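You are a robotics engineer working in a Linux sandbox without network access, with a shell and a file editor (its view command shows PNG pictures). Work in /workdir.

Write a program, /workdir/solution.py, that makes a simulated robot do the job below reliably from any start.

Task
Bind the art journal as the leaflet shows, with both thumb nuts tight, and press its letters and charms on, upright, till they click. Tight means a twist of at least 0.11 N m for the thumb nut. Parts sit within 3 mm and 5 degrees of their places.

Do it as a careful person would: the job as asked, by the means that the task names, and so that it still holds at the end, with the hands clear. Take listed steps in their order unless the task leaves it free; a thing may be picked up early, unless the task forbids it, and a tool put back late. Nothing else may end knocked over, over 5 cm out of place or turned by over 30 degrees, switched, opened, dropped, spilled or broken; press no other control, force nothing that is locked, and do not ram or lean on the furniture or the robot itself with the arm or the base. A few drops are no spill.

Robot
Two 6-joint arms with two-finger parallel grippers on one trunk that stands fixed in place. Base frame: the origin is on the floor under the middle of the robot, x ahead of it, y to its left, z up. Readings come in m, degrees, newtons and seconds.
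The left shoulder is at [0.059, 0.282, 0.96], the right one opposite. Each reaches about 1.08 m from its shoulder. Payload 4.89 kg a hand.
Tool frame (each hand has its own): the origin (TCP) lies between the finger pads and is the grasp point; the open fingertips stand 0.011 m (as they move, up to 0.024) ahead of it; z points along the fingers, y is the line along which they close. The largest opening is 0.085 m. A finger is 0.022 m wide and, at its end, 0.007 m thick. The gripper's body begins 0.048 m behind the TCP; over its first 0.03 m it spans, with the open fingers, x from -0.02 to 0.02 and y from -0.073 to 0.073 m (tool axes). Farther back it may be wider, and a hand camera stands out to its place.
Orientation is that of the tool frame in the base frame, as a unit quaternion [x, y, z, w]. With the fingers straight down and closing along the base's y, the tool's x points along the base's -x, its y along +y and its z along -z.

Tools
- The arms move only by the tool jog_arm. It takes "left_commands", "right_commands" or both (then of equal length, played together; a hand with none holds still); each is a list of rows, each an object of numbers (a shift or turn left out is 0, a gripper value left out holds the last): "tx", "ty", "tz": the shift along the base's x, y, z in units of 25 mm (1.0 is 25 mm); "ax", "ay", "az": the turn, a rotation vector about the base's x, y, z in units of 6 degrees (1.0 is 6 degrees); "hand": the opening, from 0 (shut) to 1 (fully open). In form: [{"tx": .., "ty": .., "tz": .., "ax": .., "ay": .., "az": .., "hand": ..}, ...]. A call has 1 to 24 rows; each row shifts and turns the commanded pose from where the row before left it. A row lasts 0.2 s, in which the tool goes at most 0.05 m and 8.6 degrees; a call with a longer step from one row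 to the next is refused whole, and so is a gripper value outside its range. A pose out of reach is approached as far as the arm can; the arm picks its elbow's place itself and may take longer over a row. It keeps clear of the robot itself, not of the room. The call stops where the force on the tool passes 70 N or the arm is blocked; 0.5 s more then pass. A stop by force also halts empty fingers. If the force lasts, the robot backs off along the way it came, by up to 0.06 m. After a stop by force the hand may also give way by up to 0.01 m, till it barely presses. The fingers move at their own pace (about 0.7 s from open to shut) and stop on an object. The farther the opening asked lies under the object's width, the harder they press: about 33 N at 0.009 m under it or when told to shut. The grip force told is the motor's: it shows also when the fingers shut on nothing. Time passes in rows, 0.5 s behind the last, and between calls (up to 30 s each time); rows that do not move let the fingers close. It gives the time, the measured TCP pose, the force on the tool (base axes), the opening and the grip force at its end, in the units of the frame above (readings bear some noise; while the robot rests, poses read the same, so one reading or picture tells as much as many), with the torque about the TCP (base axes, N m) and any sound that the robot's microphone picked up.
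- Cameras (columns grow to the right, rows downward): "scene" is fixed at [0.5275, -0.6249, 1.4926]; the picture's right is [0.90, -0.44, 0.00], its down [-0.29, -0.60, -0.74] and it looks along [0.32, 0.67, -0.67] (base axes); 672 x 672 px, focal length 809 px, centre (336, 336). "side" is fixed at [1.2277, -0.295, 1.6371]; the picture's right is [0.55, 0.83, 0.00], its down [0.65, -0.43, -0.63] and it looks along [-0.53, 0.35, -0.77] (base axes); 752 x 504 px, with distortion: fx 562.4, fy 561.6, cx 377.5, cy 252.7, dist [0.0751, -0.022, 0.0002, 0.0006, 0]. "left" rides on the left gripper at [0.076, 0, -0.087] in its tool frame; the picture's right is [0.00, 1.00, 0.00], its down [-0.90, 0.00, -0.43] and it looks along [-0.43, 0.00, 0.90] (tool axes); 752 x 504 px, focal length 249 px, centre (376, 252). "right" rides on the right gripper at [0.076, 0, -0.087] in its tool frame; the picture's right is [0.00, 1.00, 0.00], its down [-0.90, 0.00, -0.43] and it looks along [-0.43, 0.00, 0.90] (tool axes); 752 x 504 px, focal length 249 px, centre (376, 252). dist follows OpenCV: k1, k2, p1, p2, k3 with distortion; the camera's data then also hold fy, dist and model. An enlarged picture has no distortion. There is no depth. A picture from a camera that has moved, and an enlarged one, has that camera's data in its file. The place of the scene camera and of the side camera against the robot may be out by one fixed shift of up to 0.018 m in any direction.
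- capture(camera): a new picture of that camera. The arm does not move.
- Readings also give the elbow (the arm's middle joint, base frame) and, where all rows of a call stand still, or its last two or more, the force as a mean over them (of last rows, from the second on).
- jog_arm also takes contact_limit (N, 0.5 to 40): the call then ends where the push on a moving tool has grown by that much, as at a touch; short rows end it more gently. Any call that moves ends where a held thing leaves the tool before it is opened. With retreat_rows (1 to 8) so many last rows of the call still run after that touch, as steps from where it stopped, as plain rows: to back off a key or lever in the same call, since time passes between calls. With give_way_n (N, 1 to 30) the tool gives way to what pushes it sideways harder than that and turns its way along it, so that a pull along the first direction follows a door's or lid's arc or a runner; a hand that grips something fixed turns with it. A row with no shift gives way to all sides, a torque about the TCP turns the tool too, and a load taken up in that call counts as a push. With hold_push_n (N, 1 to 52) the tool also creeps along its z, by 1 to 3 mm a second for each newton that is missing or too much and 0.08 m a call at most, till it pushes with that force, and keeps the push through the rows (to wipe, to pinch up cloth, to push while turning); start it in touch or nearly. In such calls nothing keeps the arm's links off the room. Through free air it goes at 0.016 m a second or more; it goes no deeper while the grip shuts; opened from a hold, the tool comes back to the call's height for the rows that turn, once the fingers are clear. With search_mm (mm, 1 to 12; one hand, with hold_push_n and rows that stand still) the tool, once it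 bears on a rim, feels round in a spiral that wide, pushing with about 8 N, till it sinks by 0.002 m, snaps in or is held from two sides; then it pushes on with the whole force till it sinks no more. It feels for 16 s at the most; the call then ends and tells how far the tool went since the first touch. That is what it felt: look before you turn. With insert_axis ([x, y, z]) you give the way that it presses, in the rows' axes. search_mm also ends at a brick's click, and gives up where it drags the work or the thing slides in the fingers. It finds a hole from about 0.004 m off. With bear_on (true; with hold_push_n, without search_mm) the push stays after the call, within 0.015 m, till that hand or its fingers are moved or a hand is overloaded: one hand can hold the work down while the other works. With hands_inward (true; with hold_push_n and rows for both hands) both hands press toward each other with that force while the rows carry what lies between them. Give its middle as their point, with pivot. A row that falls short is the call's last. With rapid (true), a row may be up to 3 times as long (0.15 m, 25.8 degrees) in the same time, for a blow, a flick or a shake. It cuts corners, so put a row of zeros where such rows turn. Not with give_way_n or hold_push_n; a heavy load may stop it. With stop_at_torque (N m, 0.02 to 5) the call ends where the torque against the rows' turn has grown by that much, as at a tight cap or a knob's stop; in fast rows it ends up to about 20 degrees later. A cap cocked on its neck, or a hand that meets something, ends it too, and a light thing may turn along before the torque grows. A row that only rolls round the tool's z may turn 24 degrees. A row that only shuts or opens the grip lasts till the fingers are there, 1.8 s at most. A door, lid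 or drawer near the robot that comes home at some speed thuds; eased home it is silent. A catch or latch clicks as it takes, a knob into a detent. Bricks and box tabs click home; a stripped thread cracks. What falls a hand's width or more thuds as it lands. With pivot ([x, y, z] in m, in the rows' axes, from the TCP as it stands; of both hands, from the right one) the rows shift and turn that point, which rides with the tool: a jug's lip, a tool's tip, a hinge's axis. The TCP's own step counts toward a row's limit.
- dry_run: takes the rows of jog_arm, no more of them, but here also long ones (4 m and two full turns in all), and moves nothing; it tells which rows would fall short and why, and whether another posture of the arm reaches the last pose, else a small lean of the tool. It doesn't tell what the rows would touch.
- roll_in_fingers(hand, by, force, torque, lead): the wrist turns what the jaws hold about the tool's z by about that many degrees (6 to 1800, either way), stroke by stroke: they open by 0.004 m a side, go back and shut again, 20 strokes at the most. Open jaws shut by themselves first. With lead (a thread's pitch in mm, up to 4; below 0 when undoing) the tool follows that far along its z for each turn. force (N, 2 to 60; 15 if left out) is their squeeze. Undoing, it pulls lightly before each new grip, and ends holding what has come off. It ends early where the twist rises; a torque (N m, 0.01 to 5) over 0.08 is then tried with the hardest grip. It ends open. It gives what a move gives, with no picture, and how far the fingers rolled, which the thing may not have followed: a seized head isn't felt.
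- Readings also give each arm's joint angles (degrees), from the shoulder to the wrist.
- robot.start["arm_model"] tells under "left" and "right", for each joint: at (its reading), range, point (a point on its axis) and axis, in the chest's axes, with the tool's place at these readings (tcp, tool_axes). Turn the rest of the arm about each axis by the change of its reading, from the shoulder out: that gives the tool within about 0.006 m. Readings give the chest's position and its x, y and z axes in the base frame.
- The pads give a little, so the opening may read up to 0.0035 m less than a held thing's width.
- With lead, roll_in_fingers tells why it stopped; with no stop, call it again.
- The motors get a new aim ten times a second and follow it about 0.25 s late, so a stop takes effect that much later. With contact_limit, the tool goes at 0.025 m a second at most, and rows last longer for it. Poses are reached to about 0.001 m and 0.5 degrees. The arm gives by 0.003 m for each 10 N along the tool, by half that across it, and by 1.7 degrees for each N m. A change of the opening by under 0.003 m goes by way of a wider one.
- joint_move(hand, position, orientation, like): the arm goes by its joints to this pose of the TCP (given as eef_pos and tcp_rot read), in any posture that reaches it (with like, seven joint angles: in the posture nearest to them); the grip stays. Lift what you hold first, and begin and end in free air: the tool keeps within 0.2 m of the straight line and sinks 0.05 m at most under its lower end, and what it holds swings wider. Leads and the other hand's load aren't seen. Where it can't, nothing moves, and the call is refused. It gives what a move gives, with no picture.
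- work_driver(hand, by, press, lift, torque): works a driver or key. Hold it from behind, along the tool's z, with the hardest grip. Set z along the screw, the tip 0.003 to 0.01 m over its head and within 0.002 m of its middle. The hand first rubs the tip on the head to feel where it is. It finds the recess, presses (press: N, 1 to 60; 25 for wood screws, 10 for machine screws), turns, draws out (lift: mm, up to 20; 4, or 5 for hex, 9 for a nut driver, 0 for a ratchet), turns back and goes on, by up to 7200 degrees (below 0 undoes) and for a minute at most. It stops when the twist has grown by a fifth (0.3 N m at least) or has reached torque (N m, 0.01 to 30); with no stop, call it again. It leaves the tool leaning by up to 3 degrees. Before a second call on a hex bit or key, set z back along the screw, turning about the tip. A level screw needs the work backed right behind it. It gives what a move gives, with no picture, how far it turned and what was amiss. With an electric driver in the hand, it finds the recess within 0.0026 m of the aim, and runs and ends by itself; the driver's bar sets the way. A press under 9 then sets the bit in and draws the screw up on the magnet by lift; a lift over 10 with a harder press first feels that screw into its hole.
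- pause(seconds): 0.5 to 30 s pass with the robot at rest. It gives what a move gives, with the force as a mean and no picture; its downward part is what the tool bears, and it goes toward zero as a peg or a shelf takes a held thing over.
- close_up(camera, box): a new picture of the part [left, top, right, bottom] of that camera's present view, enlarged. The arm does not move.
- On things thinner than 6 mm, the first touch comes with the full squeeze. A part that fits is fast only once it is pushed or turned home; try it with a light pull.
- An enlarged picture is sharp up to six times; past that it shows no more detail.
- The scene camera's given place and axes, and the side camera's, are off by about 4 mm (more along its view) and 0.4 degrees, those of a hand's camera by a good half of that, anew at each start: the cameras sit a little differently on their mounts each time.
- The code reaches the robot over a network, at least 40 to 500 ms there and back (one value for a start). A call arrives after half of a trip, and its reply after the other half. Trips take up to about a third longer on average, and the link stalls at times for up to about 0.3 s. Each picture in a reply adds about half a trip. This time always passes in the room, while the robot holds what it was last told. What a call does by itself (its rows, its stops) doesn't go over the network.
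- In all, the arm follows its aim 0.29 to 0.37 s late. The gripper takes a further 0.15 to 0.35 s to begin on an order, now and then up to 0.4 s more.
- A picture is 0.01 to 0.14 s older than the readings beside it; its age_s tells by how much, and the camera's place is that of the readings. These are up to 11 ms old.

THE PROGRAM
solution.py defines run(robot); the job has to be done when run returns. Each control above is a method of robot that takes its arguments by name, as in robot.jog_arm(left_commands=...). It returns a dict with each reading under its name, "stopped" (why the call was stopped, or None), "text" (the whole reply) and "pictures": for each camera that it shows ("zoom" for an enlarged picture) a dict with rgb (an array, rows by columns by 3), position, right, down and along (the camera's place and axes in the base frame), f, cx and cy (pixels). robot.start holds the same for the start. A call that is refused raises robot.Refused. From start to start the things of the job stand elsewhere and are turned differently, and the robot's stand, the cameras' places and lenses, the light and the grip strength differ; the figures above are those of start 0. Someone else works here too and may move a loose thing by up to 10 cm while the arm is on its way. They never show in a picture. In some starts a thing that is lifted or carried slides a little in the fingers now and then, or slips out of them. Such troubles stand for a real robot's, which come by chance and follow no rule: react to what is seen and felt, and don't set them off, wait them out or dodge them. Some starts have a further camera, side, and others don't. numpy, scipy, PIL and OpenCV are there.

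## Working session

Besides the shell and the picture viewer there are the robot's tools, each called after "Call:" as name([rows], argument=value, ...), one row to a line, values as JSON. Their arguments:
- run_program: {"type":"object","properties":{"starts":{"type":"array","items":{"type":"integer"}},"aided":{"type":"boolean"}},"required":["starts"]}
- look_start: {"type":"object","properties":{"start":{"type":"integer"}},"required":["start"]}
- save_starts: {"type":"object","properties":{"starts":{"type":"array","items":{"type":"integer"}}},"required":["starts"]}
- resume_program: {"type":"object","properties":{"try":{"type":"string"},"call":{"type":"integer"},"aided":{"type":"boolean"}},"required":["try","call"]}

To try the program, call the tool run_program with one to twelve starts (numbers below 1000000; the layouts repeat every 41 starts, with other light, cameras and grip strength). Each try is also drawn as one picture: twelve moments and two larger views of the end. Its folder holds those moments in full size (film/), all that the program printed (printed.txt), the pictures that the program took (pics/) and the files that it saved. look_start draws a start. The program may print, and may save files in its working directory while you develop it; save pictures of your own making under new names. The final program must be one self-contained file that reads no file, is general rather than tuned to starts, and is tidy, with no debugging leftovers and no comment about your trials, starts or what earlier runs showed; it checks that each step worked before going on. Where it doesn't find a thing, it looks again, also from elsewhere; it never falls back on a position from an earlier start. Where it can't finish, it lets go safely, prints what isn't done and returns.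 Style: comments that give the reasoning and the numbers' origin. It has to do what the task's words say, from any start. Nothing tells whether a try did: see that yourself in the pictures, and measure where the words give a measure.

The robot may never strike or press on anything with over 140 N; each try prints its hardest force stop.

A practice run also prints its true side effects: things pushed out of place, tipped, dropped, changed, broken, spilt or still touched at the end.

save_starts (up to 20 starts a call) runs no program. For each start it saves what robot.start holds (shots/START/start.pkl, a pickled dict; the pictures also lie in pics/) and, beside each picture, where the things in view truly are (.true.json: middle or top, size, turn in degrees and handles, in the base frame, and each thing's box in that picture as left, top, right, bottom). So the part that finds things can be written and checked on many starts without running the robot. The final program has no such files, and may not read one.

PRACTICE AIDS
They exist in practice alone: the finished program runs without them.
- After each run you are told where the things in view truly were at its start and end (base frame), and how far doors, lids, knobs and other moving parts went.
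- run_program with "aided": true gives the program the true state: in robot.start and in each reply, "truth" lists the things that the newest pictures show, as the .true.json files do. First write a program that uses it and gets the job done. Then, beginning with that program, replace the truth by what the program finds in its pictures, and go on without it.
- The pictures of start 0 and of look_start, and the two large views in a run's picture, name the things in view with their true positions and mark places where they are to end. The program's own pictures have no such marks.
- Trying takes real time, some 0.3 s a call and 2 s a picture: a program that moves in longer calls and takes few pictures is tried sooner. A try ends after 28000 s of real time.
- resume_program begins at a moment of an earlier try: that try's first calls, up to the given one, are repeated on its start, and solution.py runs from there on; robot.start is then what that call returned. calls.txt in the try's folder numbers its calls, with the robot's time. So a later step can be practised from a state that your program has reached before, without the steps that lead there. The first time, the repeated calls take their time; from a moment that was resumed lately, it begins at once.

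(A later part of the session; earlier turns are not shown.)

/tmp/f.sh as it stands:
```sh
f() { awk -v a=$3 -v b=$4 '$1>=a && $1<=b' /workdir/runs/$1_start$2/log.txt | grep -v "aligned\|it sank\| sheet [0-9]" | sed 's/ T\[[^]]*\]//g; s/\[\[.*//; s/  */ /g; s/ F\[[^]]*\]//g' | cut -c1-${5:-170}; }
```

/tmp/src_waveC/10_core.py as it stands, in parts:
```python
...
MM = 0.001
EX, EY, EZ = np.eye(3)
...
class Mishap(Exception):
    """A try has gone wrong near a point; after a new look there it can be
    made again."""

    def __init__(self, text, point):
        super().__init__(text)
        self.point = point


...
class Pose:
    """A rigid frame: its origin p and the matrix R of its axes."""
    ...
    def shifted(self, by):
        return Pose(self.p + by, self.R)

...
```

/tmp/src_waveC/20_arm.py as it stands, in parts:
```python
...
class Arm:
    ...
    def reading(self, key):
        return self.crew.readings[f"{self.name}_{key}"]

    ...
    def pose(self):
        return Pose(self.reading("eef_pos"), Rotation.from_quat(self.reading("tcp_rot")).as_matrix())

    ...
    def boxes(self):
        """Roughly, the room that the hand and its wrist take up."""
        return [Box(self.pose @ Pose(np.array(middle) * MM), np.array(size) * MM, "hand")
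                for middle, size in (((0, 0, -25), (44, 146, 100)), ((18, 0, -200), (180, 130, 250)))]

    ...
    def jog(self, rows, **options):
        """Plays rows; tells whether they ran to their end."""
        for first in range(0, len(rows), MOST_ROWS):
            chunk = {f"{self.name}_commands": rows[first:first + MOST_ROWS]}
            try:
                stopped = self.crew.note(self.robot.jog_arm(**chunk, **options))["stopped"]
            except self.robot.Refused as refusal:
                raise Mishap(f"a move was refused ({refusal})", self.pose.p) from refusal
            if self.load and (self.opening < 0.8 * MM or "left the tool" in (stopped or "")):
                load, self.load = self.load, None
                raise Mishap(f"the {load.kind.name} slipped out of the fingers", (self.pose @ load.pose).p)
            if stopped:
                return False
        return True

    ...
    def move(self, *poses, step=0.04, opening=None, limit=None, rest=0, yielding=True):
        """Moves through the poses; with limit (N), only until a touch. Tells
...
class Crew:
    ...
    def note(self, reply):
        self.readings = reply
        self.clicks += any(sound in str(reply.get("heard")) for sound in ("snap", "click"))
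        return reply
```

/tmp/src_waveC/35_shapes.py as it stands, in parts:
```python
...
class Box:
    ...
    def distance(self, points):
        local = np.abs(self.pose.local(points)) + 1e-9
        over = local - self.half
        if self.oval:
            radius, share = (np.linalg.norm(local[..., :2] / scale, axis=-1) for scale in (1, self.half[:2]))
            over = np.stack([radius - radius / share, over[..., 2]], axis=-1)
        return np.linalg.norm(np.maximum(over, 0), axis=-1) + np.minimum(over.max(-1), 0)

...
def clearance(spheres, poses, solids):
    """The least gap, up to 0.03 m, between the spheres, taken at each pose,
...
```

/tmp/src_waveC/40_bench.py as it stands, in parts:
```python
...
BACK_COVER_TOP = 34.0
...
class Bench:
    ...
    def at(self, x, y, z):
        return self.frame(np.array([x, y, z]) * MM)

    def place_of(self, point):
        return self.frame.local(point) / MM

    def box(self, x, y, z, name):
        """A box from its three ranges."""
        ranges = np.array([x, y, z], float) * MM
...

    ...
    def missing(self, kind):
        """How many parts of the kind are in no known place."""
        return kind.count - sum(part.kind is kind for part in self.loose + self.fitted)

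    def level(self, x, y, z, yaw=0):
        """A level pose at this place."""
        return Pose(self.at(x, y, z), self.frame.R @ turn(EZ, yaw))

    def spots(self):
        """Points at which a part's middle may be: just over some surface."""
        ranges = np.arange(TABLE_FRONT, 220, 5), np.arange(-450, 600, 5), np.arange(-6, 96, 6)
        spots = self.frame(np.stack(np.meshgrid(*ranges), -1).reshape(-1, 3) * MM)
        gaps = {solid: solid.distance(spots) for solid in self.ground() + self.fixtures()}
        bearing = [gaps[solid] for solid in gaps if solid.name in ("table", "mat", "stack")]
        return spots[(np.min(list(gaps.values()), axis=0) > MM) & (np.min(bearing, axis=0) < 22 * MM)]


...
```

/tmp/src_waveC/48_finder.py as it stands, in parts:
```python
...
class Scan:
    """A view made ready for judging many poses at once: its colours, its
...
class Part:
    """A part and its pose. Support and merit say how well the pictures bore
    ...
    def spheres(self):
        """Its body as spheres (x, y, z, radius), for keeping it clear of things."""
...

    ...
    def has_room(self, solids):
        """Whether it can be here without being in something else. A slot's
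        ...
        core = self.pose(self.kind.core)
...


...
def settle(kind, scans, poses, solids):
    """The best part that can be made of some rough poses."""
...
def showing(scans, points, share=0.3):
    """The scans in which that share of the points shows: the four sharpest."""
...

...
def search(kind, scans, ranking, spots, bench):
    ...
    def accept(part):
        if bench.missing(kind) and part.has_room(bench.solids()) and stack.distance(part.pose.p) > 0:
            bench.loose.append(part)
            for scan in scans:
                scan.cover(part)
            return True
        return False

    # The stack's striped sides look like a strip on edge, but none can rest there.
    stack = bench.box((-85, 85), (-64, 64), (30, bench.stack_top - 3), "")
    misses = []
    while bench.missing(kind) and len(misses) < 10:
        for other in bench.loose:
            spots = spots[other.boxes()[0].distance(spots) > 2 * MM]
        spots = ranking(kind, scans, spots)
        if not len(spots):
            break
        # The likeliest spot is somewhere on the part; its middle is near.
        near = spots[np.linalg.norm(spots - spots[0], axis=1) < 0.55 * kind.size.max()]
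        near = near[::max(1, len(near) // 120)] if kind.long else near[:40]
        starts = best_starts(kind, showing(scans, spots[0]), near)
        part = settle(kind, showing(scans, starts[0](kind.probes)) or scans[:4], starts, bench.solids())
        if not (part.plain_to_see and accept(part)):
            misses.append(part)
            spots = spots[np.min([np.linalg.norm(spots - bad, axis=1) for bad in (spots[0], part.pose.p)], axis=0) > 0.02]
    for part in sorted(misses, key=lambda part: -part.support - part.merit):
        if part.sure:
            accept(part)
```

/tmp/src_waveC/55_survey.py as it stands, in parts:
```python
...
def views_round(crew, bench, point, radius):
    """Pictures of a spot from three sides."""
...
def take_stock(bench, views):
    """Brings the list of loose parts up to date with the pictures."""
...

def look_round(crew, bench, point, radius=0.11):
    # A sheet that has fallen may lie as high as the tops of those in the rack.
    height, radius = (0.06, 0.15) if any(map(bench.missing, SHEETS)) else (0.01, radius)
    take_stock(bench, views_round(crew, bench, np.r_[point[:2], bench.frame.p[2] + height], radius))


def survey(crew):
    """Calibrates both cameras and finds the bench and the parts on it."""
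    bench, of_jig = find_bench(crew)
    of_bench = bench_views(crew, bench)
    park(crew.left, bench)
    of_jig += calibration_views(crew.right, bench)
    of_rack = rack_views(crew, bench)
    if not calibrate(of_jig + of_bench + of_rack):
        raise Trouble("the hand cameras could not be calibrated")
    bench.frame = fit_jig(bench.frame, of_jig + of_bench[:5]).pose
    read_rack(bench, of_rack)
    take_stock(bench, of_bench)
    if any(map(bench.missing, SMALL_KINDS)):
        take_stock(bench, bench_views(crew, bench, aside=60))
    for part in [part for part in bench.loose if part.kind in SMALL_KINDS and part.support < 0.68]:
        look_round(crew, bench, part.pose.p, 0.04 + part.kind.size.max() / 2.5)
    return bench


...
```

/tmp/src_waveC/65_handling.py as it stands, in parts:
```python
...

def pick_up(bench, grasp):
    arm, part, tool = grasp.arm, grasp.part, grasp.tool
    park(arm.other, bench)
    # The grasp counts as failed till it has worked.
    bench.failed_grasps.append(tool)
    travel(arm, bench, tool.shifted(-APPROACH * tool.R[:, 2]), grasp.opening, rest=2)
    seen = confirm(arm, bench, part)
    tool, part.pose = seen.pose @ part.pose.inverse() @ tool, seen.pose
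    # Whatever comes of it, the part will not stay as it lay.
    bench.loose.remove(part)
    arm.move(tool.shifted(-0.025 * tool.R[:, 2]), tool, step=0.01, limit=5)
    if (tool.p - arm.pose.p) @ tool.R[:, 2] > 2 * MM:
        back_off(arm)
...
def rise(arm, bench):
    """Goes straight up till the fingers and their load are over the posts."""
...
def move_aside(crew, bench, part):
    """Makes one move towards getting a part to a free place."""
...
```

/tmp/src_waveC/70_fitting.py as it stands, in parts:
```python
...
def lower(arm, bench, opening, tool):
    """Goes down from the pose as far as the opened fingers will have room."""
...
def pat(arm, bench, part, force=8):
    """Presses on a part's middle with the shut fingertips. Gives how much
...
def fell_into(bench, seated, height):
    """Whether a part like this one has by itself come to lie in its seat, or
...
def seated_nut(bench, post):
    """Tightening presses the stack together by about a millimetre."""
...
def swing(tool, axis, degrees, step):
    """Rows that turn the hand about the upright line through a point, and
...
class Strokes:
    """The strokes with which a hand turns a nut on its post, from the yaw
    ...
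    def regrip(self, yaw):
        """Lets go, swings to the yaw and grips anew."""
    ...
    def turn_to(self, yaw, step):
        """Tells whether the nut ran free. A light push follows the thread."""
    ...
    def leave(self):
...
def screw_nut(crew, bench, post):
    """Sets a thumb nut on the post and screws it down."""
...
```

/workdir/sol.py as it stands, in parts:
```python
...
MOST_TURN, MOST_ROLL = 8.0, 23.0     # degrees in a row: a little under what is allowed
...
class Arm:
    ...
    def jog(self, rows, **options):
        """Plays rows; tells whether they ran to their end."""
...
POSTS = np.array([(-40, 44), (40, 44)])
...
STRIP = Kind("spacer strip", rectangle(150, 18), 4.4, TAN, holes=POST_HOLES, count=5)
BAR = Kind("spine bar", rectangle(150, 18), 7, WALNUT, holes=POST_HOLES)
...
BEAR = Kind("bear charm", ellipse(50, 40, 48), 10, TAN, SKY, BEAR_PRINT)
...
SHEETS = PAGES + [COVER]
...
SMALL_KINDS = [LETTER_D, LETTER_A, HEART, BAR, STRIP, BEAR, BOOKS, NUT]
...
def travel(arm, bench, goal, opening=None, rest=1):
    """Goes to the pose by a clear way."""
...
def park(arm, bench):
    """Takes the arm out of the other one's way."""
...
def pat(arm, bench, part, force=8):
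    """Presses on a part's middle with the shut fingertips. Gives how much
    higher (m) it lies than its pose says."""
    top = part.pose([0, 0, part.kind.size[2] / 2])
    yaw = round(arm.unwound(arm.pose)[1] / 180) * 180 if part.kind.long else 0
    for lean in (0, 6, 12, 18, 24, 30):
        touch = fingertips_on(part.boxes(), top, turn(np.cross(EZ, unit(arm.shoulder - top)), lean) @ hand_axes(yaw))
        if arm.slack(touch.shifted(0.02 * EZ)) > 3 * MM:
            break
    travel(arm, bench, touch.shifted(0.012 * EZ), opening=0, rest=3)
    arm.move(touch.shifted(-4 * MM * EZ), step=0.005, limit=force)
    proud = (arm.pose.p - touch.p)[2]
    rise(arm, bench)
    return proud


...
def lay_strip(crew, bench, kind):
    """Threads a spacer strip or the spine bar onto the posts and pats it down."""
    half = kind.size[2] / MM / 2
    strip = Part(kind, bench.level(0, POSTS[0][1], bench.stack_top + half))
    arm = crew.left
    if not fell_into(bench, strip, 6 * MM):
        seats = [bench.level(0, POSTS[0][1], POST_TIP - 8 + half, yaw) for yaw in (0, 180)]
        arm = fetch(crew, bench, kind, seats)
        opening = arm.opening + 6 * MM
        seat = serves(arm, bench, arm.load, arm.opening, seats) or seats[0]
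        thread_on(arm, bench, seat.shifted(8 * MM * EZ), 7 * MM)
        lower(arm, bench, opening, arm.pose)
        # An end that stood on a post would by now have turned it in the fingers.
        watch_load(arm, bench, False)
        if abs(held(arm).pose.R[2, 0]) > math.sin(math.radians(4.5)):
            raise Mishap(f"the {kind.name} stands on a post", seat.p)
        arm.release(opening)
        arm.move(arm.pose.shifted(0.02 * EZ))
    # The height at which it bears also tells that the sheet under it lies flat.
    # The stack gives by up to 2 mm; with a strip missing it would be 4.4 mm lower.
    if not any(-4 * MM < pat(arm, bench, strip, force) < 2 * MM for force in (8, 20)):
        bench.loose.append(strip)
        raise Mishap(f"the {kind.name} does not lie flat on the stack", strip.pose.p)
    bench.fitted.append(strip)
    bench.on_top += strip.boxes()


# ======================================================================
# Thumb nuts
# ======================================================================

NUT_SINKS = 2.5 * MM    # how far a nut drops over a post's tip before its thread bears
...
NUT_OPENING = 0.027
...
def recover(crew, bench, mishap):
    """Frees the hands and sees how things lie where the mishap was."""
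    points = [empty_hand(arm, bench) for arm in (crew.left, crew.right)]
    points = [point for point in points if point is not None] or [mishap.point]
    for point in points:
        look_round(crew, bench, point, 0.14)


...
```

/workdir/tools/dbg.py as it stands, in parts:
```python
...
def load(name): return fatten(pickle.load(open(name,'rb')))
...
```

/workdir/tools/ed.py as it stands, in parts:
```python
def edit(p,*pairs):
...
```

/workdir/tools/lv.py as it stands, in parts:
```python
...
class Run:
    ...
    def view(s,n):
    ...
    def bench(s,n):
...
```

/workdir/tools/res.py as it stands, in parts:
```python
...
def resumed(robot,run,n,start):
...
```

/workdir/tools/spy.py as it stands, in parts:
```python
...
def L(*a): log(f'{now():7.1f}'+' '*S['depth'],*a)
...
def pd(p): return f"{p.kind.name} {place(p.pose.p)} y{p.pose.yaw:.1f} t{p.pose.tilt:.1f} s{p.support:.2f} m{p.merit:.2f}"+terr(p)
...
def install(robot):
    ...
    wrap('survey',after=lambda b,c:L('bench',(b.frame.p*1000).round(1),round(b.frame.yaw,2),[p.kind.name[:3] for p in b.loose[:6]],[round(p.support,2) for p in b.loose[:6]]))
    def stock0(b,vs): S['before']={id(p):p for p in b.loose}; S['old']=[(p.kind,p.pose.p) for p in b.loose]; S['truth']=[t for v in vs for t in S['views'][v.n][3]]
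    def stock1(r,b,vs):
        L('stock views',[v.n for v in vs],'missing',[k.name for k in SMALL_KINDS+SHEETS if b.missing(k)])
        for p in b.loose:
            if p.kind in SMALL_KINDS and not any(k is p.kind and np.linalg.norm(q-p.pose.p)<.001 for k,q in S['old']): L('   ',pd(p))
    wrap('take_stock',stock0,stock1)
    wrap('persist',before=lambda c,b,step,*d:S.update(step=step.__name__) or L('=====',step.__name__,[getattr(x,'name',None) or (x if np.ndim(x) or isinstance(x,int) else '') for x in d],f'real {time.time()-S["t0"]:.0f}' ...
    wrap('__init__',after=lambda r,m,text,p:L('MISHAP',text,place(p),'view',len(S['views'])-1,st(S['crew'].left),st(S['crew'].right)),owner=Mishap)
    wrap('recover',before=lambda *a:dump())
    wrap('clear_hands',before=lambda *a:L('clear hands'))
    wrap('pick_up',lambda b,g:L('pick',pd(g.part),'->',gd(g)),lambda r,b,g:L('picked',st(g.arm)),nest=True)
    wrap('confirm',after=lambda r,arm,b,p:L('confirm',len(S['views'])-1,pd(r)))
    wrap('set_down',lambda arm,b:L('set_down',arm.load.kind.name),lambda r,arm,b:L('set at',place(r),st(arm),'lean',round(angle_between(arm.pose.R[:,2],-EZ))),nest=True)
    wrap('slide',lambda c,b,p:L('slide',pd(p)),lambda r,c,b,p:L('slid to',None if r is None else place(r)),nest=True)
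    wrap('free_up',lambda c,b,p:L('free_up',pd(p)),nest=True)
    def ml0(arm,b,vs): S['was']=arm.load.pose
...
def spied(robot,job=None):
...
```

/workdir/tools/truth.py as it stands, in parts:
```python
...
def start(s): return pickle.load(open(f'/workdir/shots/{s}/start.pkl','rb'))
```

```bash
cd /workdir; cat > /tmp/e1.py <<'EOF'
import sys; sys.path.insert(0,'tools')
from ed import edit
edit('src/10_core.py',
('''    made again."""

    def __init__(self, text, point):
        super().__init__(text)
        self.point = point
''','''    made again. A part that was lost is given in its last known pose."""

    def __init__(self, text, point, lost=None):
        super().__init__(text)
        self.point, self.lost = point, lost
'''))
edit('src/20_arm.py',
('''                load, self.load = self.load, None
                raise Mishap(f"the {load.kind.name} slipped out of the fingers", (self.pose @ load.pose).p)
''','''                lost, self.load = self.load.at(self.pose @ self.load.pose), None
                raise Mishap(f"the {lost.kind.name} slipped out of the fingers", lost.pose.p, lost)
'''))
edit('src/40_bench.py',
('''        return kind.count - sum(part.kind is kind for part in self.loose + self.fitted)
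''','''        return max(0, kind.count - sum(part.kind is kind for part in self.loose + self.fitted))
'''),
('''("table", "mat", "stack")]''','''("table", "mat", "stack", "post")]'''))
edit('src/48_finder.py',
('''        if not (part.plain_to_see and accept(part)):
''','''        # In a single picture, a rail can pass for a strip that is nearer.
        if len(showing(scans, part.pose(kind.probes))) < 2:
            part.support = min(part.support, 0.55)
        if not (part.plain_to_see and accept(part)):
'''))
edit('src/55_survey.py',
('''def look_round(crew, bench, point, radius=0.11):
    # A sheet that has fallen may lie as high as the tops of those in the rack.
    height, radius = (0.06, 0.15) if any(map(bench.missing, SHEETS)) else (0.01, radius)
    take_stock(bench, views_round(crew, bench, np.r_[point[:2], bench.frame.p[2] + height], radius))
''','''def follow_down(bench, views, lost):
    """Seeks a part straight under where it was lost. It may hang on the posts
    or lie in its seat, where it hardly stands out."""
    solids = bench.solids()
    poses = [lost.pose.shifted(-drop * MM * EZ) for drop in np.arange(0, bench.place_of(lost.pose.p)[2] + 12, 3)]
    part = settle(lost.kind, [Scan(view, solids) for view in views], poses, solids)
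    if part.plain_to_see and part.has_room(solids):
        bench.loose.append(part)


def look_round(crew, bench, point, radius=0.11, lost=None):
    # A sheet that has fallen may lie as high as the tops of those in the rack.
    height, radius = (0.06, 0.15) if any(map(bench.missing, SHEETS)) else (0.01, radius)
    views = views_round(crew, bench, np.r_[point[:2], bench.frame.p[2] + height], radius)
    if lost and lost.kind in SMALL_KINDS and bench.missing(lost.kind):
        follow_down(bench, views, lost)
    take_stock(bench, views)


def look_closer(crew, bench, support):
    """Looks again at the small parts that have less than this support."""
    for part in [part for part in bench.loose if part.kind in SMALL_KINDS and part.support < support]:
        look_round(crew, bench, part.pose.p, 0.04 + part.kind.size.max() / 2.5)
'''),
('''    for part in [part for part in bench.loose if part.kind in SMALL_KINDS and part.support < 0.68]:
        look_round(crew, bench, part.pose.p, 0.04 + part.kind.size.max() / 2.5)
    return bench
''','''    look_closer(crew, bench, 0.68)
    return bench
'''))
edit('src/80_job.py',
('''        look_round(crew, bench, point, 0.14)
''','''        look_round(crew, bench, point, 0.14, mishap.lost)
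    look_closer(crew, bench, 0.6)
'''))
edit('src/65_handling.py',
('''    pick_up(bench, grasp)
    look_round(''','''    pick_up(bench, grasp)
    # What lay on the journal may be threaded on a post.
    if bench.place_of(grasp.part.pose.p)[2] > BACK_COVER_TOP:
        rise(grasp.arm, bench)
    look_round('''))
edit('src/70_fitting.py',
('''    travel(arm, bench, touch.shifted(0.012 * EZ), opening=0, rest=3)
''','''    park(arm.other, bench)
    travel(arm, bench, touch.shifted(0.012 * EZ), opening=0, rest=3)
'''),
('''    if not fell_into(bench, strip, 6 * MM):
''','''    if not fell_into(bench, strip, 3 * MM):
'''),
(('''    # The height at which it bears also tells''','''    bench.fitted.append(strip)'''),
'''    # The height at which it bears also tells that the sheet under it lies flat.
    proud = pat(arm, bench, strip)
    if proud > 2 * MM:
        proud = pat(arm, bench, strip, 20)
    if proud > 2 * MM:
        # It comes off again: a strip may have slipped in under it unseen.
        bench.loose.append(strip.at(strip.pose.shifted(max(proud, STRIP.size[2]) * EZ)))
        move_aside(crew, bench, bench.loose[-1])
        proud = pat(arm, bench, strip)
    # The stack gives by up to 2 mm; with a strip missing it would be 4.4 mm lower.
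    if not -4 * MM < proud < 2 * MM:
        raise Mishap(f"the {kind.name} does not lie flat on the stack", strip.pose.p, strip)
'''))
EOF
python3 /tmp/e1.py; sed -i 's/after=lambda r,m,text,p:L(/after=lambda r,m,text,p,*a:L(/' tools/spy.py; cp solution.py /tmp/solution_waveC.py; python3 tools/build.py embed; cat tools/build.py
cat > /tmp/t1.py <<'EOF'
import sys,time; sys.path[:0]=['/workdir','/workdir/tools']
import lv; from sol import *
import sol
for name,vs,kind,p,yaw in [('026_start47',(26,27,28),STRIP,(1.1,43.9,92.5),0),('026_start48',(32,33,34),STRIP,(0.2,44,88.9),0),
    ('025_start32',(108,109,110),BAR,(-.9,43.4,92.7),0),('026_start50',(44,45,46),STRIP,(-19.5,340.4,21.3),0),('025_start34',(71,72,73),STRIP,(59.7,427.9,20.1),0),('026_start39',(92,93,94),BEAR,(20.5,160.7,120),0),('025_start26',(79,80,81),BEAR,(15.2,98.6,119),0)]:
    r=lv.Run(name); views=[r.view(n) for n in vs]
    for hint in (1,0):
        b=r.bench(vs[0]); t=time.time(); old=[(q.kind,q.pose.p) for q in b.loose]
        if hint:
            follow_down(b,views,Part(kind,b.level(*p,yaw)))
            print(name,'hint ->',[lv.pd(b,q) for q in b.loose[len(old):]])
        take_stock(b,views)
        print('   ',hint,[lv.pd(b,q) for q in b.loose if not any(k is q.kind and np.linalg.norm(x-q.pose.p)<.002 for k,x in old)],'missing',[k.name for k in SMALL_KINDS if b.missing(k)],round(time.time()-t),flush=True)
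EOF
OMP_NUM_THREADS=1 timeout 500 python3 /tmp/t1.py
```

```text
import sys,glob
src=[open(f).read().rstrip('\n') for f in sorted(glob.glob('/workdir/src/*.py'))]
text='\n\n\n'.join(src)+'\n'
open('/workdir/sol.py','w').write(text)
if sys.argv[1:]==['embed']:
    mods={'sol':text,'dbg':"import numpy as np\nnp.set_printoptions(suppress=True,linewidth=200,precision=2)\ndef log(*a):\n    with open('log.txt','a') as f: print(*a,file=f)\n",'spy':open('/workdir/tools/spy.py').read()}
    text="import sys,types\nSOURCES="+repr(mods)+"\nfor name,code in SOURCES.items():\n    m=sys.modules[name]=types.ModuleType(name); exec(compile(code,name+'.py','exec'),m.__dict__)\ndef run(robot): sys.modules['spy'].spied(robot)\n"
elif len(sys.argv)>1:
    text="import sys; sys.path.insert(0,'/workdir'); sys.path.insert(0,'/workdir/tools')\nfrom sol import *\nfrom dbg import *\n"+open(sys.argv[1]).read()
open('/workdir/solution.py','w').write(text)
026_start47 hint -> []
    1 ['heart charm [ -22.9 -128.5    5. ] y172.3 t0.0 s0.83 m0.69', 'spacer strip [-0.1 46.6 83. ] y1.9 t43.3 s0.82 m0.63'] missing [] 4
    0 ['heart charm [ -22.9 -128.5    5. ] y172.3 t0.0 s0.83 m0.69', 'spacer strip [-0.1 46.6 83. ] y1.9 t43.3 s0.82 m0.63'] missing [] 3
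026_start48 hint -> ['spacer strip [-1.  43.2 44.6] y-0.0 t0.0 s0.78 m0.56']
    1 ['spacer strip [-1.  43.2 44.6] y-0.0 t0.0 s0.78 m0.56'] missing [] 3
    0 ['spacer strip [-22.5 225.9  29.5] y178.7 t64.4 s0.86 m0.39'] missing [] 3
025_start32 hint -> ['spine bar [-6.1 56.1 40.9] y179.6 t90.0 s0.64 m0.36']
    1 ['spine bar [-6.1 56.1 40.9] y179.6 t90.0 s0.64 m0.36'] missing [] 2
    0 ['spine bar [ 1.2 73.8  3.5] y1.0 t0.0 s0.95 m0.67'] missing [] 2
026_start50 hint -> []
    1 ['spacer strip [ 24.2 342.1   2.2] y156.5 t0.0 s0.96 m0.71'] missing [] 3
    0 ['spacer strip [ 24.2 342.1   2.2] y156.5 t0.0 s0.96 m0.71'] missing [] 2
025_start34 hint -> ['spacer strip [ 63.5 442.   -6.8] y0.7 t0.0 s0.83 m0.75']
    1 ['spacer strip [ 63.5 442.   -6.8] y0.7 t0.0 s0.83 m0.75'] missing [] 2
    0 ['spacer strip [ 63.5 442.   -6.8] y0.7 t0.0 s0.83 m0.75'] missing [] 1
026_start39 hint -> []
    1 ['bear charm [ 35.4 224.9   5. ] y122.8 t0.0 s0.81 m0.54'] missing [] 2
    0 ['bear charm [ 35.4 224.9   5. ] y122.8 t0.0 s0.81 m0.54'] missing [] 2
025_start26 hint -> ['bear charm [ 24.6 119.6   5. ] y167.2 t0.0 s0.85 m0.48']
    1 ['bear charm [ 24.6 119.6   5. ] y167.2 t0.0 s0.85 m0.48'] missing [] 2
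    0 ['bear charm [ 24.6 119.6   5. ] y167.2 t0.0 s0.86 m0.48'] missing [] 2
```

```bash
cd /workdir; for s in 41 33 37; do echo "== $s"; awk '/===== screw_nut/{on=1} /===== press_orn/{on=0} on' runs/026_start$s/log.txt | grep "=====\|push\|resists\|pat\|strokes\|cover" | sed 's/  */ /g; s/l p\[[^]]*\] //; s/ w[0-9.\/]*//' | awk '/push/{c++; if($4=="True" && c>0){printf "%s(%s) ", "P", $NF; next}} {print}' | cut -c1-200; done
```

```text
== 41
 587.2 ===== screw_nut [array([-40, 44])] real 1089
P(-45)  607.5 strokes lean 0 155 -180
P(-180) P(-180) P(-180) P(-180) P(-180) P(-180)  695.0 push 67 False F[0.4, 0.9, 0.6] T[0.01, 0.01, 0.02] yaw 46
 719.7 resists True F[-0.7, -0.3, 0.1] T[0.02, 0.01, 0.2] yaw 22.3
 727.7 pat -0.3
 727.7 ===== screw_nut [array([40, 44])] real 1649
P(-41)  748.7 strokes lean 0 155 -175
P(-175) P(-175) P(-175) P(-175) P(-175) P(-175)  837.8 push 67 False F[0.2, 0.4, 0.4] T[0.02, 0.0, -0.18] yaw -51
 874.8 resists True F[-0.2, -0.9, -0.6] T[0.02, 0.01, 0.21] yaw -86.4
 884.2 pat -0.7
 884.2 ===== tighten [array([-40, 44])] real 2203
 884.2 strokes lean 0 155 -180
 911.8 resists True F[0.8, 0.2, 1.1] T[0.01, -0.01, 0.21] yaw 135.7
 914.5 ===== g [] real 2277
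 921.6 cover front cover [-1.1 -0.2 68.6] y-1.1 t0.8 s1.00 m1.00
== 33
 482.7 ===== screw_nut [array([-40, 44])] real 903
P(-44)  506.3 strokes lean 0 165 -170
P(-170) P(-170) P(-170) P(-170) P(-170)  577.1 push 67 False F[0.3, 0.2, -0.1] T[-0.02, 0.02, -0.02] yaw -151
 579.8 resists True F[0.4, 0.3, -0.5] T[-0.01, 0.02, 0.21] yaw -153.9
 590.2 pat -0.2
 590.2 ===== screw_nut [array([40, 44])] real 1332
P(-36)  609.4 strokes lean 0 165 -170
P(-170) P(-170) P(-170) P(-170) P(-170)  679.7 push 67 False F[0.4, -0.5, 0.1] T[0.0, 0.01, -0.08] yaw -118
 694.4 resists True F[-0.2, 0.4, -0.4] T[-0.01, -0.02, 0.23] yaw -134.4
 704.6 pat 0.1
 704.6 ===== tighten [array([-40, 44])] real 1718
 704.6 strokes lean 0 165 -170
 717.4 resists True F[-0.5, 0.0, 0.0] T[-0.02, 0.02, 0.19] yaw 159.3
 719.9 ===== g [] real 1750
 727.2 cover front cover [-1.3 -0.4 68.1] y-1.2 t0.1 s1.00 m1.00
== 37
 566.7 ===== screw_nut [array([-40, 44])] real 1035
P(-33)  592.7 strokes lean 0 160 -170
P(-170) P(-170) P(-170) P(-170) P(-170) P(-170)  684.9 push 66 False F[-0.7, -0.4, 0.0] T[0.0, 0.0, -0.13] yaw -31
 697.9 resists True F[0.4, 0.1, 0.0] T[-0.01, 0.01, 0.2] yaw -42.8
 707.1 pat -0.3
 707.1 ===== screw_nut [array([40, 44])] real 1603
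P(-39)  730.4 strokes lean 0 165 -170
P(-170) P(-170) P(-170) P(-170) P(-170) P(-170)  823.2 push 68 False F[-0.1, -0.3, 0.0] T[0.0, -0.02, -0.17] yaw 3
 856.0 resists True F[-0.2, -0.9, 0.3] T[0.02, 0.0, 0.21] yaw -26.3
 864.6 pat -0.4
 864.6 ===== tighten [array([-40, 44])] real 2121
 864.6 strokes lean 0 160 -170
 911.5 resists False F[0.3, 0.8, -0.4] T[-0.02, -0.03, 0.08] yaw 124.1
 913.3 push 59 False F[0.6, -0.1, 0.1] T[0.0, 0.03, -0.1] yaw 113
 919.8 resists True F[-0.3, 0.4, 0.4] T[-0.01, 0.02, 0.19] yaw 107.8
 922.8 ===== g [] real 2309
 929.8 cover front cover [-1.1 0.2 68.3] y-1.0 t0.5 s1.00 m1.00
```

```bash
cd /workdir; cat > /tmp/e2.py <<'EOF'
import sys; sys.path.insert(0,'tools')
from ed import edit
edit('src/40_bench.py',
('''    def level(self, x, y, z, yaw=0):''','''    def admits(self, part):
        """Whether a small part can be there. The stack's striped sides look like
        a strip on edge, but none can rest on them."""
        stack = self.box((-85, 85), (-64, 64), (30, self.stack_top - 3), "")
        return self.missing(part.kind) and part.has_room(self.solids()) and stack.distance(part.pose.p) > 0

    def level(self, x, y, z, yaw=0):'''))
edit('src/48_finder.py',
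('''        if bench.missing(kind) and part.has_room(bench.solids()) and stack.distance(part.pose.p) > 0:
''','''        if bench.admits(part):
'''),
('''    # The stack's striped sides look like a strip on edge, but none can rest there.
    stack = bench.box((-85, 85), (-64, 64), (30, bench.stack_top - 3), "")
''',''),
('''        # In a single picture, a rail can pass for a strip that is nearer.
        if len(showing(scans, part.pose(kind.probes))) < 2:
''','''        # A rail can pass for a strip that is nearer, so a find is dim if a
        # single picture shows it, or if it seems to hang in the air.
        if (len(showing(scans, part.pose(kind.probes))) < 2
                or clearance(part.spheres(), [Pose()], bench.solids())[0] > 12 * MM):
'''))
edit('src/55_survey.py',
('''    if part.plain_to_see and part.has_room(solids):
        bench.loose.append(part)
''','''    if part.plain_to_see and bench.admits(part):
        bench.loose.append(part)
'''),
(''' and bench.missing(lost.kind):
        follow_down''',''':
        follow_down'''))
EOF
python3 /tmp/e2.py; python3 tools/build.py embed; OMP_NUM_THREADS=1 timeout 500 python3 /tmp/t1.py; grep -n "def clearance" -A22 src/35_shapes.py
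```

```text
026_start47 hint -> []
    1 ['heart charm [ -22.9 -128.5    5. ] y172.3 t0.0 s0.83 m0.69', 'spacer strip [-0.1 46.6 83. ] y1.9 t43.3 s0.82 m0.63'] missing [] 5
    0 ['heart charm [ -22.9 -128.5    5. ] y172.3 t0.0 s0.83 m0.69', 'spacer strip [-0.1 46.6 83. ] y1.9 t43.3 s0.82 m0.63'] missing [] 3
026_start48 hint -> ['spacer strip [-1.  43.2 44.6] y-0.0 t0.0 s0.78 m0.56']
    1 ['spacer strip [-1.  43.2 44.6] y-0.0 t0.0 s0.78 m0.56'] missing [] 3
    0 ['spacer strip [-22.5 225.9  29.5] y178.7 t64.4 s0.86 m0.39'] missing [] 3
025_start32 hint -> []
    1 ['spine bar [ 1.2 73.8  3.5] y1.0 t0.0 s0.95 m0.67'] missing [] 3
    0 ['spine bar [ 1.2 73.8  3.5] y1.0 t0.0 s0.95 m0.67'] missing [] 2
026_start50 hint -> []
    1 ['spacer strip [ 24.2 342.1   2.2] y156.5 t0.0 s0.96 m0.71'] missing [] 4
    0 ['spacer strip [ 24.2 342.1   2.2] y156.5 t0.0 s0.96 m0.71'] missing [] 2
025_start34 hint -> ['spacer strip [ 63.5 442.   -6.8] y0.7 t0.0 s0.83 m0.75']
    1 ['spacer strip [ 63.5 442.   -6.8] y0.7 t0.0 s0.83 m0.75'] missing [] 2
    0 ['spacer strip [ 63.5 442.   -6.8] y0.7 t0.0 s0.83 m0.75'] missing [] 2
026_start39 hint -> []
    1 ['bear charm [ 35.4 224.9   5. ] y122.8 t0.0 s0.81 m0.54'] missing [] 3
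    0 ['bear charm [ 35.4 224.9   5. ] y122.8 t0.0 s0.81 m0.54'] missing [] 2
025_start26 hint -> ['bear charm [ 24.6 119.6   5. ] y167.2 t0.0 s0.85 m0.48']
    1 ['bear charm [ 24.6 119.6   5. ] y167.2 t0.0 s0.85 m0.48'] missing [] 3
    0 ['bear charm [ 24.6 119.6   5. ] y167.2 t0.0 s0.86 m0.48'] missing [] 2
63:def clearance(spheres, poses, solids):
64-    """The least gap, up to 0.03 m, between the spheres, taken at each pose,
65-    and the solids."""
66-    centres = np.array([pose(spheres[:, :3]) for pose in poses])
67-    middles = centres.mean(0)
68-    spread = np.linalg.norm(centres - middles, axis=-1).max(0) + spheres[:, 3]
69-    gaps = np.full(len(poses), 0.03)
70-    for solid in solids:
71-        near = solid.distance(middles) < spread + 0.03
72-        if near.any():
73-            gaps = np.minimum(gaps, (solid.distance(centres[:, near]) - spheres[near, 3]).min(-1))
74-    return gaps
75-
76-
77-def hands_met_at(view, ways):
78-    """As Box.met_at, for the hands that stood in the view."""
79-    nearest = np.full(np.shape(ways)[:-1], np.inf)
80-    lengths = np.linalg.norm(ways, axis=-1)
81-    for tool, opening in view.hands:
82-        spheres = hand_spheres(round(opening / MM))
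83-        centres, radii = tool(spheres[:, :3]) - view.pose.p, spheres[:, 3] + 0.7 * MM
84-        keep = np.linalg.norm(centres, axis=1) > radii + 25 * MM      # not the camera itself
85-        along = (ways / lengths[..., None]).astype(np.float32) @ centres[keep].T.astype(np.float32)
```

```bash
cd /workdir; ls runs/026_start41; cat > /tmp/t2.py <<'EOF'
import sys,glob; sys.path[:0]=['/workdir','/workdir/tools']
import lv,os,numpy as np
for d in sorted(glob.glob('/workdir/runs/02[456]_start*')):
    n=os.path.basename(d)
    try: r=lv.Run(n)
    except Exception as e: continue
    out=[]
    for i in range(len(r.V)):
        T=r.V[i]['truth']
        if T and len(r.V[i]['snap']['fitted'] if r.V[i]['snap'] else [])>=12:
            c=[t for t in T if 'front' in t['name']]
            if c: out.append((len(r.V[i]['snap']['fitted']),c[0].get('tilt')))
    if out: print(n,out[:30])
EOF
OMP_NUM_THREADS=1 python3 /tmp/t2.py; cat runs/026_start41/printed.txt | head -20; grep -c . runs/026_start41/calls.txt
```

```text
V.pkl
calls.txt
film
film.png
log.txt
pics
printed.txt
solution.py
024_start18 [(12, 0), (12, 0), (13, 3), (13, 3), (14, 1), (14, 1), (14, 1), (14, 1), (15, 1), (15, 1), (16, 1), (16, 1), (16, 1), (16, 1), (16, 1), (16, 1), (16, 1), (16, 1), (16, 1), (16, 1), (17, 1), (17, 1), (18, 1), (18, 1), (18, 1), (18, 1), (18, 1), (18, 1), (19, 1), (19, 1)]
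024_start21 [(12, 0), (12, 0), (13, 1), (13, 1), (14, 1), (14, 1), (14, 1), (14, 1), (15, 1), (15, 1), (15, 1), (15, 1), (15, 1), (15, 1), (16, 1), (16, 1), (16, 1), (16, 1), (16, 1), (16, 1), (16, 1), (16, 1), (16, 1), (16, 1), (17, 1), (17, 1), (17, 1), (17, 1), (17, 1), (17, 1)]
024_start22 [(12, 0), (12, 0), (13, 2), (13, 2), (14, 1), (14, 1), (14, 1), (14, 1), (15, 1), (15, 1), (16, 1), (16, 1), (16, 1), (16, 1), (16, 1), (16, 1), (16, 1), (16, 1), (16, 1), (16, 1), (17, 1), (17, 1), (18, 1), (18, 1), (19, 1), (19, 1), (19, 1), (19, 1), (19, 1), (19, 1)]
024_start40 [(12, 0), (12, 0), (13, 3), (13, 3), (14, 3), (14, 3), (14, 3), (14, 3), (15, 3), (15, 3), (15, 3), (15, 3), (15, 3), (15, 3), (16, 3), (16, 3), (16, 3), (16, 3), (16, 3), (16, 3), (16, 3), (16, 3), (16, 3), (16, 3), (17, 3), (17, 3), (17, 3), (17, 3), (17, 3), (17, 3)]
024_start5 [(12, 0), (12, 0), (13, 0), (13, 0), (13, 0), (13, 0), (13, 0), (13, 0), (13, 0), (13, 0), (13, 0), (13, 0), (13, 0), (13, 0), (13, 0), (13, 0), (13, 0), (13, 0), (13, 0), (13, 0), (13, 0), (13, 0), (13, 0), (13, 0), (13, 0), (13, 0), (13, 0), (13, 0), (13, 0), (13, 0)]
The journal is bound, and its letters and charms are on.
484
```

```bash
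cd /workdir; sed -n 1,3p runs/026_start37/calls.txt | cut -c1-300; awk '$0 ~ /./' runs/026_start37/calls.txt | grep -n "" | sed -n '300,420p' | cut -c1-110 | head -130; cat tools/res.py; ls exp
```

```text
1 2.6 s jog_arm
2 4.9 s jog_arm
3 5.4 s close_up
300:300 705.8 s jog_arm
301:301 707.1 s jog_arm
302:302 710.0 s jog_arm
303:303 710.4 s close_up
304:304 713.9 s jog_arm
305:305 716.1 s jog_arm
306:306 718.1 s jog_arm
307:307 721.2 s jog_arm
308:308 721.7 s close_up
309:309 724.0 s jog_arm
310:310 725.8 s jog_arm
311:311 727.9 s jog_arm
312:312 730.4 s jog_arm
313:313 731.6 s jog_arm
314:314 736.1 s jog_arm
315:315 740.7 s jog_arm
316:316 746.8 s jog_arm
317:317 751.3 s jog_arm
318:318 758.0 s jog_arm
319:319 762.5 s jog_arm
320:320 768.8 s jog_arm
321:321 773.2 s jog_arm
322:322 779.3 s jog_arm
323:323 783.7 s jog_arm
324:324 789.9 s jog_arm
325:325 795.7 s jog_arm
326:326 801.5 s jog_arm
327:327 806.5 s jog_arm
328:328 812.8 s jog_arm
329:329 818.6 s jog_arm
330:330 823.2 s jog_arm
331:331 824.9 s jog_arm
332:332 826.6 s jog_arm
333:333 828.2 s jog_arm
334:334 829.9 s jog_arm
335:335 831.5 s jog_arm
336:336 833.1 s jog_arm
337:337 834.7 s jog_arm
338:338 836.4 s jog_arm
339:339 838.0 s jog_arm
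340:340 839.6 s jog_arm
341:341 841.3 s jog_arm
342:342 842.9 s jog_arm
343:343 844.5 s jog_arm
344:344 846.1 s jog_arm
345:345 847.7 s jog_arm
346:346 849.4 s jog_arm
347:347 851.0 s jog_arm
348:348 852.6 s jog_arm
349:349 854.3 s jog_arm
350:350 856.0 s jog_arm
351:351 857.8 s jog_arm
352:352 859.0 s jog_arm
353:353 861.5 s jog_arm
354:354 863.4 s jog_arm
355:355 864.6 s jog_arm
356:356 866.8 s jog_arm
357:357 868.9 s jog_arm
358:358 872.7 s jog_arm
359:359 874.3 s jog_arm
360:360 876.0 s jog_arm
361:361 877.6 s jog_arm
362:362 879.2 s jog_arm
363:363 880.9 s jog_arm
364:364 882.5 s jog_arm
365:365 884.2 s jog_arm
366:366 885.8 s jog_arm
367:367 887.3 s jog_arm
368:368 889.0 s jog_arm
369:369 890.6 s jog_arm
370:370 892.2 s jog_arm
371:371 893.7 s jog_arm
372:372 895.4 s jog_arm
373:373 897.0 s jog_arm
374:374 898.6 s jog_arm
375:375 900.2 s jog_arm
376:376 901.8 s jog_arm
377:377 903.4 s jog_arm
378:378 905.0 s jog_arm
379:379 906.6 s jog_arm
380:380 908.2 s jog_arm
381:381 909.8 s jog_arm
382:382 911.5 s jog_arm
383:383 913.3 s jog_arm
384:384 914.9 s jog_arm
385:385 916.5 s jog_arm
386:386 918.2 s jog_arm
387:387 919.8 s jog_arm
388:388 921.6 s jog_arm
389:389 922.8 s jog_arm
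390:390 927.0 s jog_arm
391:391 927.5 s close_up
392:392 929.8 s jog_arm
393:393 930.2 s close_up
394:394 933.5 s jog_arm
395:395 934.0 s close_up
396:396 937.4 s jog_arm
397:397 939.2 s jog_arm
398:398 941.2 s jog_arm
399:399 946.7 s jog_arm
400:400 947.2 s close_up
401:401 949.5 s jog_arm
402:402 951.3 s jog_arm
403:403 953.3 s jog_arm
404:404 955.0 s jog_arm
405:405 959.1 s jog_arm
406:406 959.6 s close_up
407:407 963.0 s jog_arm
408:408 964.9 s jog_arm
409:409 966.9 s jog_arm
410:410 972.8 s jog_arm
411:411 974.0 s jog_arm
412:412 974.4 s close_up
413:413 976.6 s jog_arm
414:414 978.3 s jog_arm
415:415 980.0 s jog_arm
416:416 981.6 s jog_arm
417:417 988.1 s jog_arm
418:418 989.7 s jog_arm
419:419 990.1 s close_up
420:420 993.4 s jog_arm
"""rebuild crew and bench in a resumed run"""
import sol, spy, pickle, lv, numpy as np
from sol import *
def resumed(robot,run,n,start):
    st=pickle.load(open(f'/workdir/shots/{start%41}/start.pkl','rb'))
    if 'arm_model' not in robot.start: robot.start['arm_model']=st['arm_model']
    crew=sol.Crew(robot); r=lv.Run(run); bench=r.bench(n); sn=r.snap(n)
    for a in (crew.left,crew.right):
        a.mount=sn['mounts'][a.name]
        if a.name in sn['loads']: k,p=sn['loads'][a.name]; a.load=Part(lv.KINDS[k],p)
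    spy.S['bench']=bench
    return crew,bench
drops.py
drops2.py
full.py
geo.py
mix.py
nut.py
old_pages.py
r1.py
stack.py
survey.py
```

```bash
cd /workdir; awk '$2>495 && $2<582' runs/026_start33/calls.txt; . /tmp/f.sh; f 026 33 482 592 150; python3 - <<'EOF'
import pickle
d=pickle.load(open('shots/33/start.pkl','rb')); print(d.keys())
import json,glob
f=glob.glob('shots/33/pics/*scene*.true.json')[0]; print(open(f).read()[:700])
EOF
```

```text
264 495.3 s jog_arm
265 499.6 s jog_arm
266 499.8 s close_up
267 501.5 s jog_arm
268 503.0 s jog_arm
269 504.7 s jog_arm
270 506.3 s jog_arm
271 507.2 s jog_arm
272 511.4 s jog_arm
273 515.6 s jog_arm
274 521.4 s jog_arm
275 525.6 s jog_arm
276 531.6 s jog_arm
277 535.8 s jog_arm
278 542.0 s jog_arm
279 546.1 s jog_arm
280 552.0 s jog_arm
281 556.1 s jog_arm
282 561.9 s jog_arm
283 567.5 s jog_arm
284 573.0 s jog_arm
285 577.1 s jog_arm
286 578.4 s jog_arm
287 579.8 s jog_arm
288 581.4 s jog_arm
 482.7 pat -1.5
 482.7 ===== screw_nut [array([-40, 44])] real 903
 482.7 pick thumb nut [54. 76.3 6. ] y63.7 t0.0 s0.74 m0.64 -> l D c15 yaw-90 lean0 o26 in[-3. 0. 20.3]
 488.9 confirm 55 thumb nut [54.3 76. 6. ] y63.8 t0.0 s0.64 m0.63
 493.6 grip l p[53.6 78.2 27.1] w17.9/25.9
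 495.3 picked l p[53.5 78.4 52. ] w17.9/25.8
 499.6 load [56] moved 0.0 [0. 0. 0.] [0. 0. 0.] thumb nut [-39.9 44.4 95.7] y150.1 t0.2 s0.74 m0.64
 503.0 touch l p[-43. 43.5 108. ] w17.9/25.7 short [-0.1 0.1 -3.8]
 503.0 felt on [-39.9 43.3 86.8] mouth [-40. 44. 89.5]
 504.7 push 5 True l p[-42.2 45.2 107.9] w17.0/25.9 yaw -44
 506.3 strokes lean 0 165 -170
 515.6 push 15 True l p[-40. 43.8 104.4] w18.5/26.0 yaw -170
 525.6 push 15 True l p[-39.6 43.8 103.3] w17.2/26.0 yaw -170
 535.8 push 15 True l p[-40.6 44.2 103.6] w18.5/25.7 yaw -170
 546.1 push 15 True l p[-39.5 44. 103.4] w17.3/25.5 yaw -170
 556.1 push 15 True l p[-40.6 43.8 104. ] w18.5/25.6 yaw -170
 577.1 STOP the torque grew by the amount asked
 577.1 push 67 False l p[-39.9 44.1 103.7] w17.3/25.7 yaw -151
 579.8 resists True l p[-39.8 44.1 103.7] w17.4/25.8 yaw -153.9
 589.2 touch l p[-39.8 44. 112.2] w0.0/20.8 short [-0.2 -0. -3.8]
 590.2 pat -0.2
 590.2 ===== screw_nut [array([40, 44])] real 1332
 590.2 pick thumb nut [-115.2 66.1 -3. ] y-3.8 t0.0 s0.69 m0.61 -> l D c6 yaw0 lean0 o26 in[-3. 0. 20.3]
dict_keys(['stopped', 'text', 'time_s', 'left_eef_pos', 'left_tcp_rot', 'left_contact_force', 'left_wrist_torque', 'left_gripper_width', 'left_gripper_force', 'left_joint angles', 'left_elbow', 'right_eef_pos', 'right_tcp_rot', 'right_contact_force', 'right_wrist_torque', 'right_gripper_width', 'right_gripper_force', 'right_joint angles', 'right_elbow', 'chest position', 'chest axes', 'pictures', 'arm_model'])
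{"time_s": 0.0, "things": [{"name": "pink journal page", "centre": [0.758, -0.087, 0.843], "size": [0.108, 0.15, 0.006], "yaw": 90.0, "tilt": 91, "foot_top_z": [0.789, 0.897], "box": [344, 430, 478, 504]}, {"name": "spacer strip", "centre": [0.797, 0.353, 0.8], "size": [0.018, 0.15, 0.004], "yaw": -167.0, "tilt": 8, "foot_top_z": [0.797, 0.803], "box": [295, 149, 358, 226]}, {"name": "yellow journal page", "centre": [0.758, -0.177, 0.843], "size": [0.108, 0.15, 0.006], "yaw": 90.0, "tilt": 91, "foot_top_z": [0.789, 0.897], "box": [370, 509, 511, 579]}, {"name": "spacer strip", "centre": [0.716, 0.485, 0.799], "size": [0.018, 0.15, 0.004], "yaw": 0.0, "tilt": 0, "foot_top_z": [0.797, 0.801], 
```

```bash
cd /workdir; cat > exp/tilt.py <<'EOF'
import spy, res, sol
from spy import L
def job(robot):
    crew,bench=res.resumed(robot,'026_start33',56,33)
    arm=crew.left; arm.load=None
    def tr():
        T=robot.capture(camera='left').get('truth') or []
        return [(t['name'][:5],t['foot_top_z'][1],t['tilt'],t['yaw']) for t in T if t['name'][:5] in ('front','thumb','spine') and t['centre'][2]>.84]
    def wind(st,until,step=1.5,most=60):
        row=[]; y0=st.yaw
        for k in range(most):
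            arm.jog(swing(arm.pose,st.tip,-step,MOST_TURN)[0]+[{},{}],give_way_n=30)
            tz=arm.reading('wrist_torque')[2]; row.append(round(tz*100))
            if tz>until-.02:
                m=np.mean([crew.note(robot.pause(seconds=.5))['left_wrist_torque'][2] for _ in range(3)]); row.append(f'({m*100:.0f})')
                if m>until: break
            if st.yaw<st.last-3: row.append('END'); break
        L('WIND',until,f'{y0-st.yaw:.0f}deg',*row,tr())
        return 'END' not in row
    def go(post,until):
        st=Strokes(arm,bench,post); start=st.pose(90)
        travel(arm,bench,start.shifted(.025*EZ),NUT_OPENING,rest=2); arm.move(start,step=.01,limit=6)
        st.regrip(90); L('POST',post); wind(st,until); st.leave(); L('LEFT',tr())
    st=Strokes(arm,bench,POSTS[0])
    st.turn_to(-105,5)
    wind(st,.06,3); st.leave(); L('LEFT',tr())
    nut=seated_nut(bench,POSTS[0]); bench.fitted.append(nut); bench.on_top+=nut.boxes()
    def tighten(crew,bench,post,free_run=0):
        st=Strokes(arm,bench,post); arm.move(st.pose(np.clip(st.yaw,st.last,st.first)),step=.01,limit=6)
        for k in range(5): st.regrip(st.first); st.turn_to(st.last,st.fast)
        sol.TIGHT=.07
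        for k in range(6):
            st.regrip(st.first)
            if not st.turn_to(st.last,4) and wind(st,.06,1.5,12) and arm.reading('wrist_torque')[2]>.03: break
        st.leave(); L('LEFT',tr())
    sol.tighten=tighten
    sol.screw_nut(crew,bench,POSTS[1])
    for until in (.1,.13,.13,.15,.15,.18,.18):
        for post in POSTS: go(post,until)
def run(robot): spy.spied(robot,job)
EOF
python3 tools/build.py exp/tilt.py
```

```text
(no output)
```

Call:
resume_program(try="026_start33", call=284, aided=true)

```text
start 33: the program ran to its end; ended at 2391 s after 1385 calls; force stops 0; side effects: none; picture: runs/027_start33/film.png
truly, at the start (base frame, m): pink journal page middle [0.758, -0.087, 0.843], turned 90.0 degrees; spacer strip middle [0.797, 0.353, 0.8], turned -167.0 degrees; yellow journal page middle [0.758, -0.177, 0.843], turned 90.0 degrees; spacer strip middle [0.716, 0.485, 0.799], turned 0.0 degrees; green journal page middle [0.758, 0.003, 0.843], turned 90.0 degrees; spacer strip middle [0.758, 0.485, 0.799], turned 0.0 degrees; blue journal page middle [0.758, -0.222, 0.843], turned 90.0 degrees; spacer strip middle [0.794, 0.532, 0.798], turned -4.0 degrees; purple journal page middle [0.758, -0.132, 0.843], turned 90.0 degrees; spacer strip middle [0.842, 0.485, 0.799], turned 0.0 degrees; front cover middle [0.758, -0.043, 0.843], turned 90.0 degrees; spine bar middle [0.717, 0.066, 0.792], turned -78.0 degrees; thumb nut middle [0.812, 0.236, 0.795], turned 56.0 degrees; thumb nut middle [0.643, 0.226, 0.786], turned 60.0 degrees; letter tile middle [0.663, 0.162, 0.794], turned 157.0 degrees; letter tile middle [0.828, 0.08, 0.794], turned -89.0 degrees
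truly, at the end (base frame, m): pink journal page middle [0.756, 0.161, 0.826], turned -91.0 degrees; spacer strip middle [0.757, 0.204, 0.853], turned -91.0 degrees; yellow journal page middle [0.756, 0.16, 0.833], turned -91.0 degrees; spacer strip middle [0.758, 0.204, 0.827], turned -90.0 degrees; green journal page middle [0.756, 0.161, 0.839], turned -91.0 degrees; spacer strip middle [0.758, 0.205, 0.834], turned -90.0 degrees; blue journal page middle [0.756, 0.16, 0.845], turned -91.0 degrees; spacer strip middle [0.757, 0.205, 0.846], turned -90.0 degrees; purple journal page middle [0.756, 0.16, 0.852], turned -91.0 degrees; spacer strip middle [0.757, 0.205, 0.84], turned -91.0 degrees; front cover middle [0.756, 0.161, 0.859], turned -91.0 degrees; spine bar middle [0.756, 0.205, 0.862], turned -90.0 degrees; thumb nut middle [0.717, 0.205, 0.871], turned -134.0 degrees; thumb nut middle [0.797, 0.204, 0.871], turned 156.0 degrees; letter tile middle [0.663, 0.162, 0.794], turned 157.0 degrees; letter tile middle [0.827, 0.08, 0.794], turned -89.0 degrees
```

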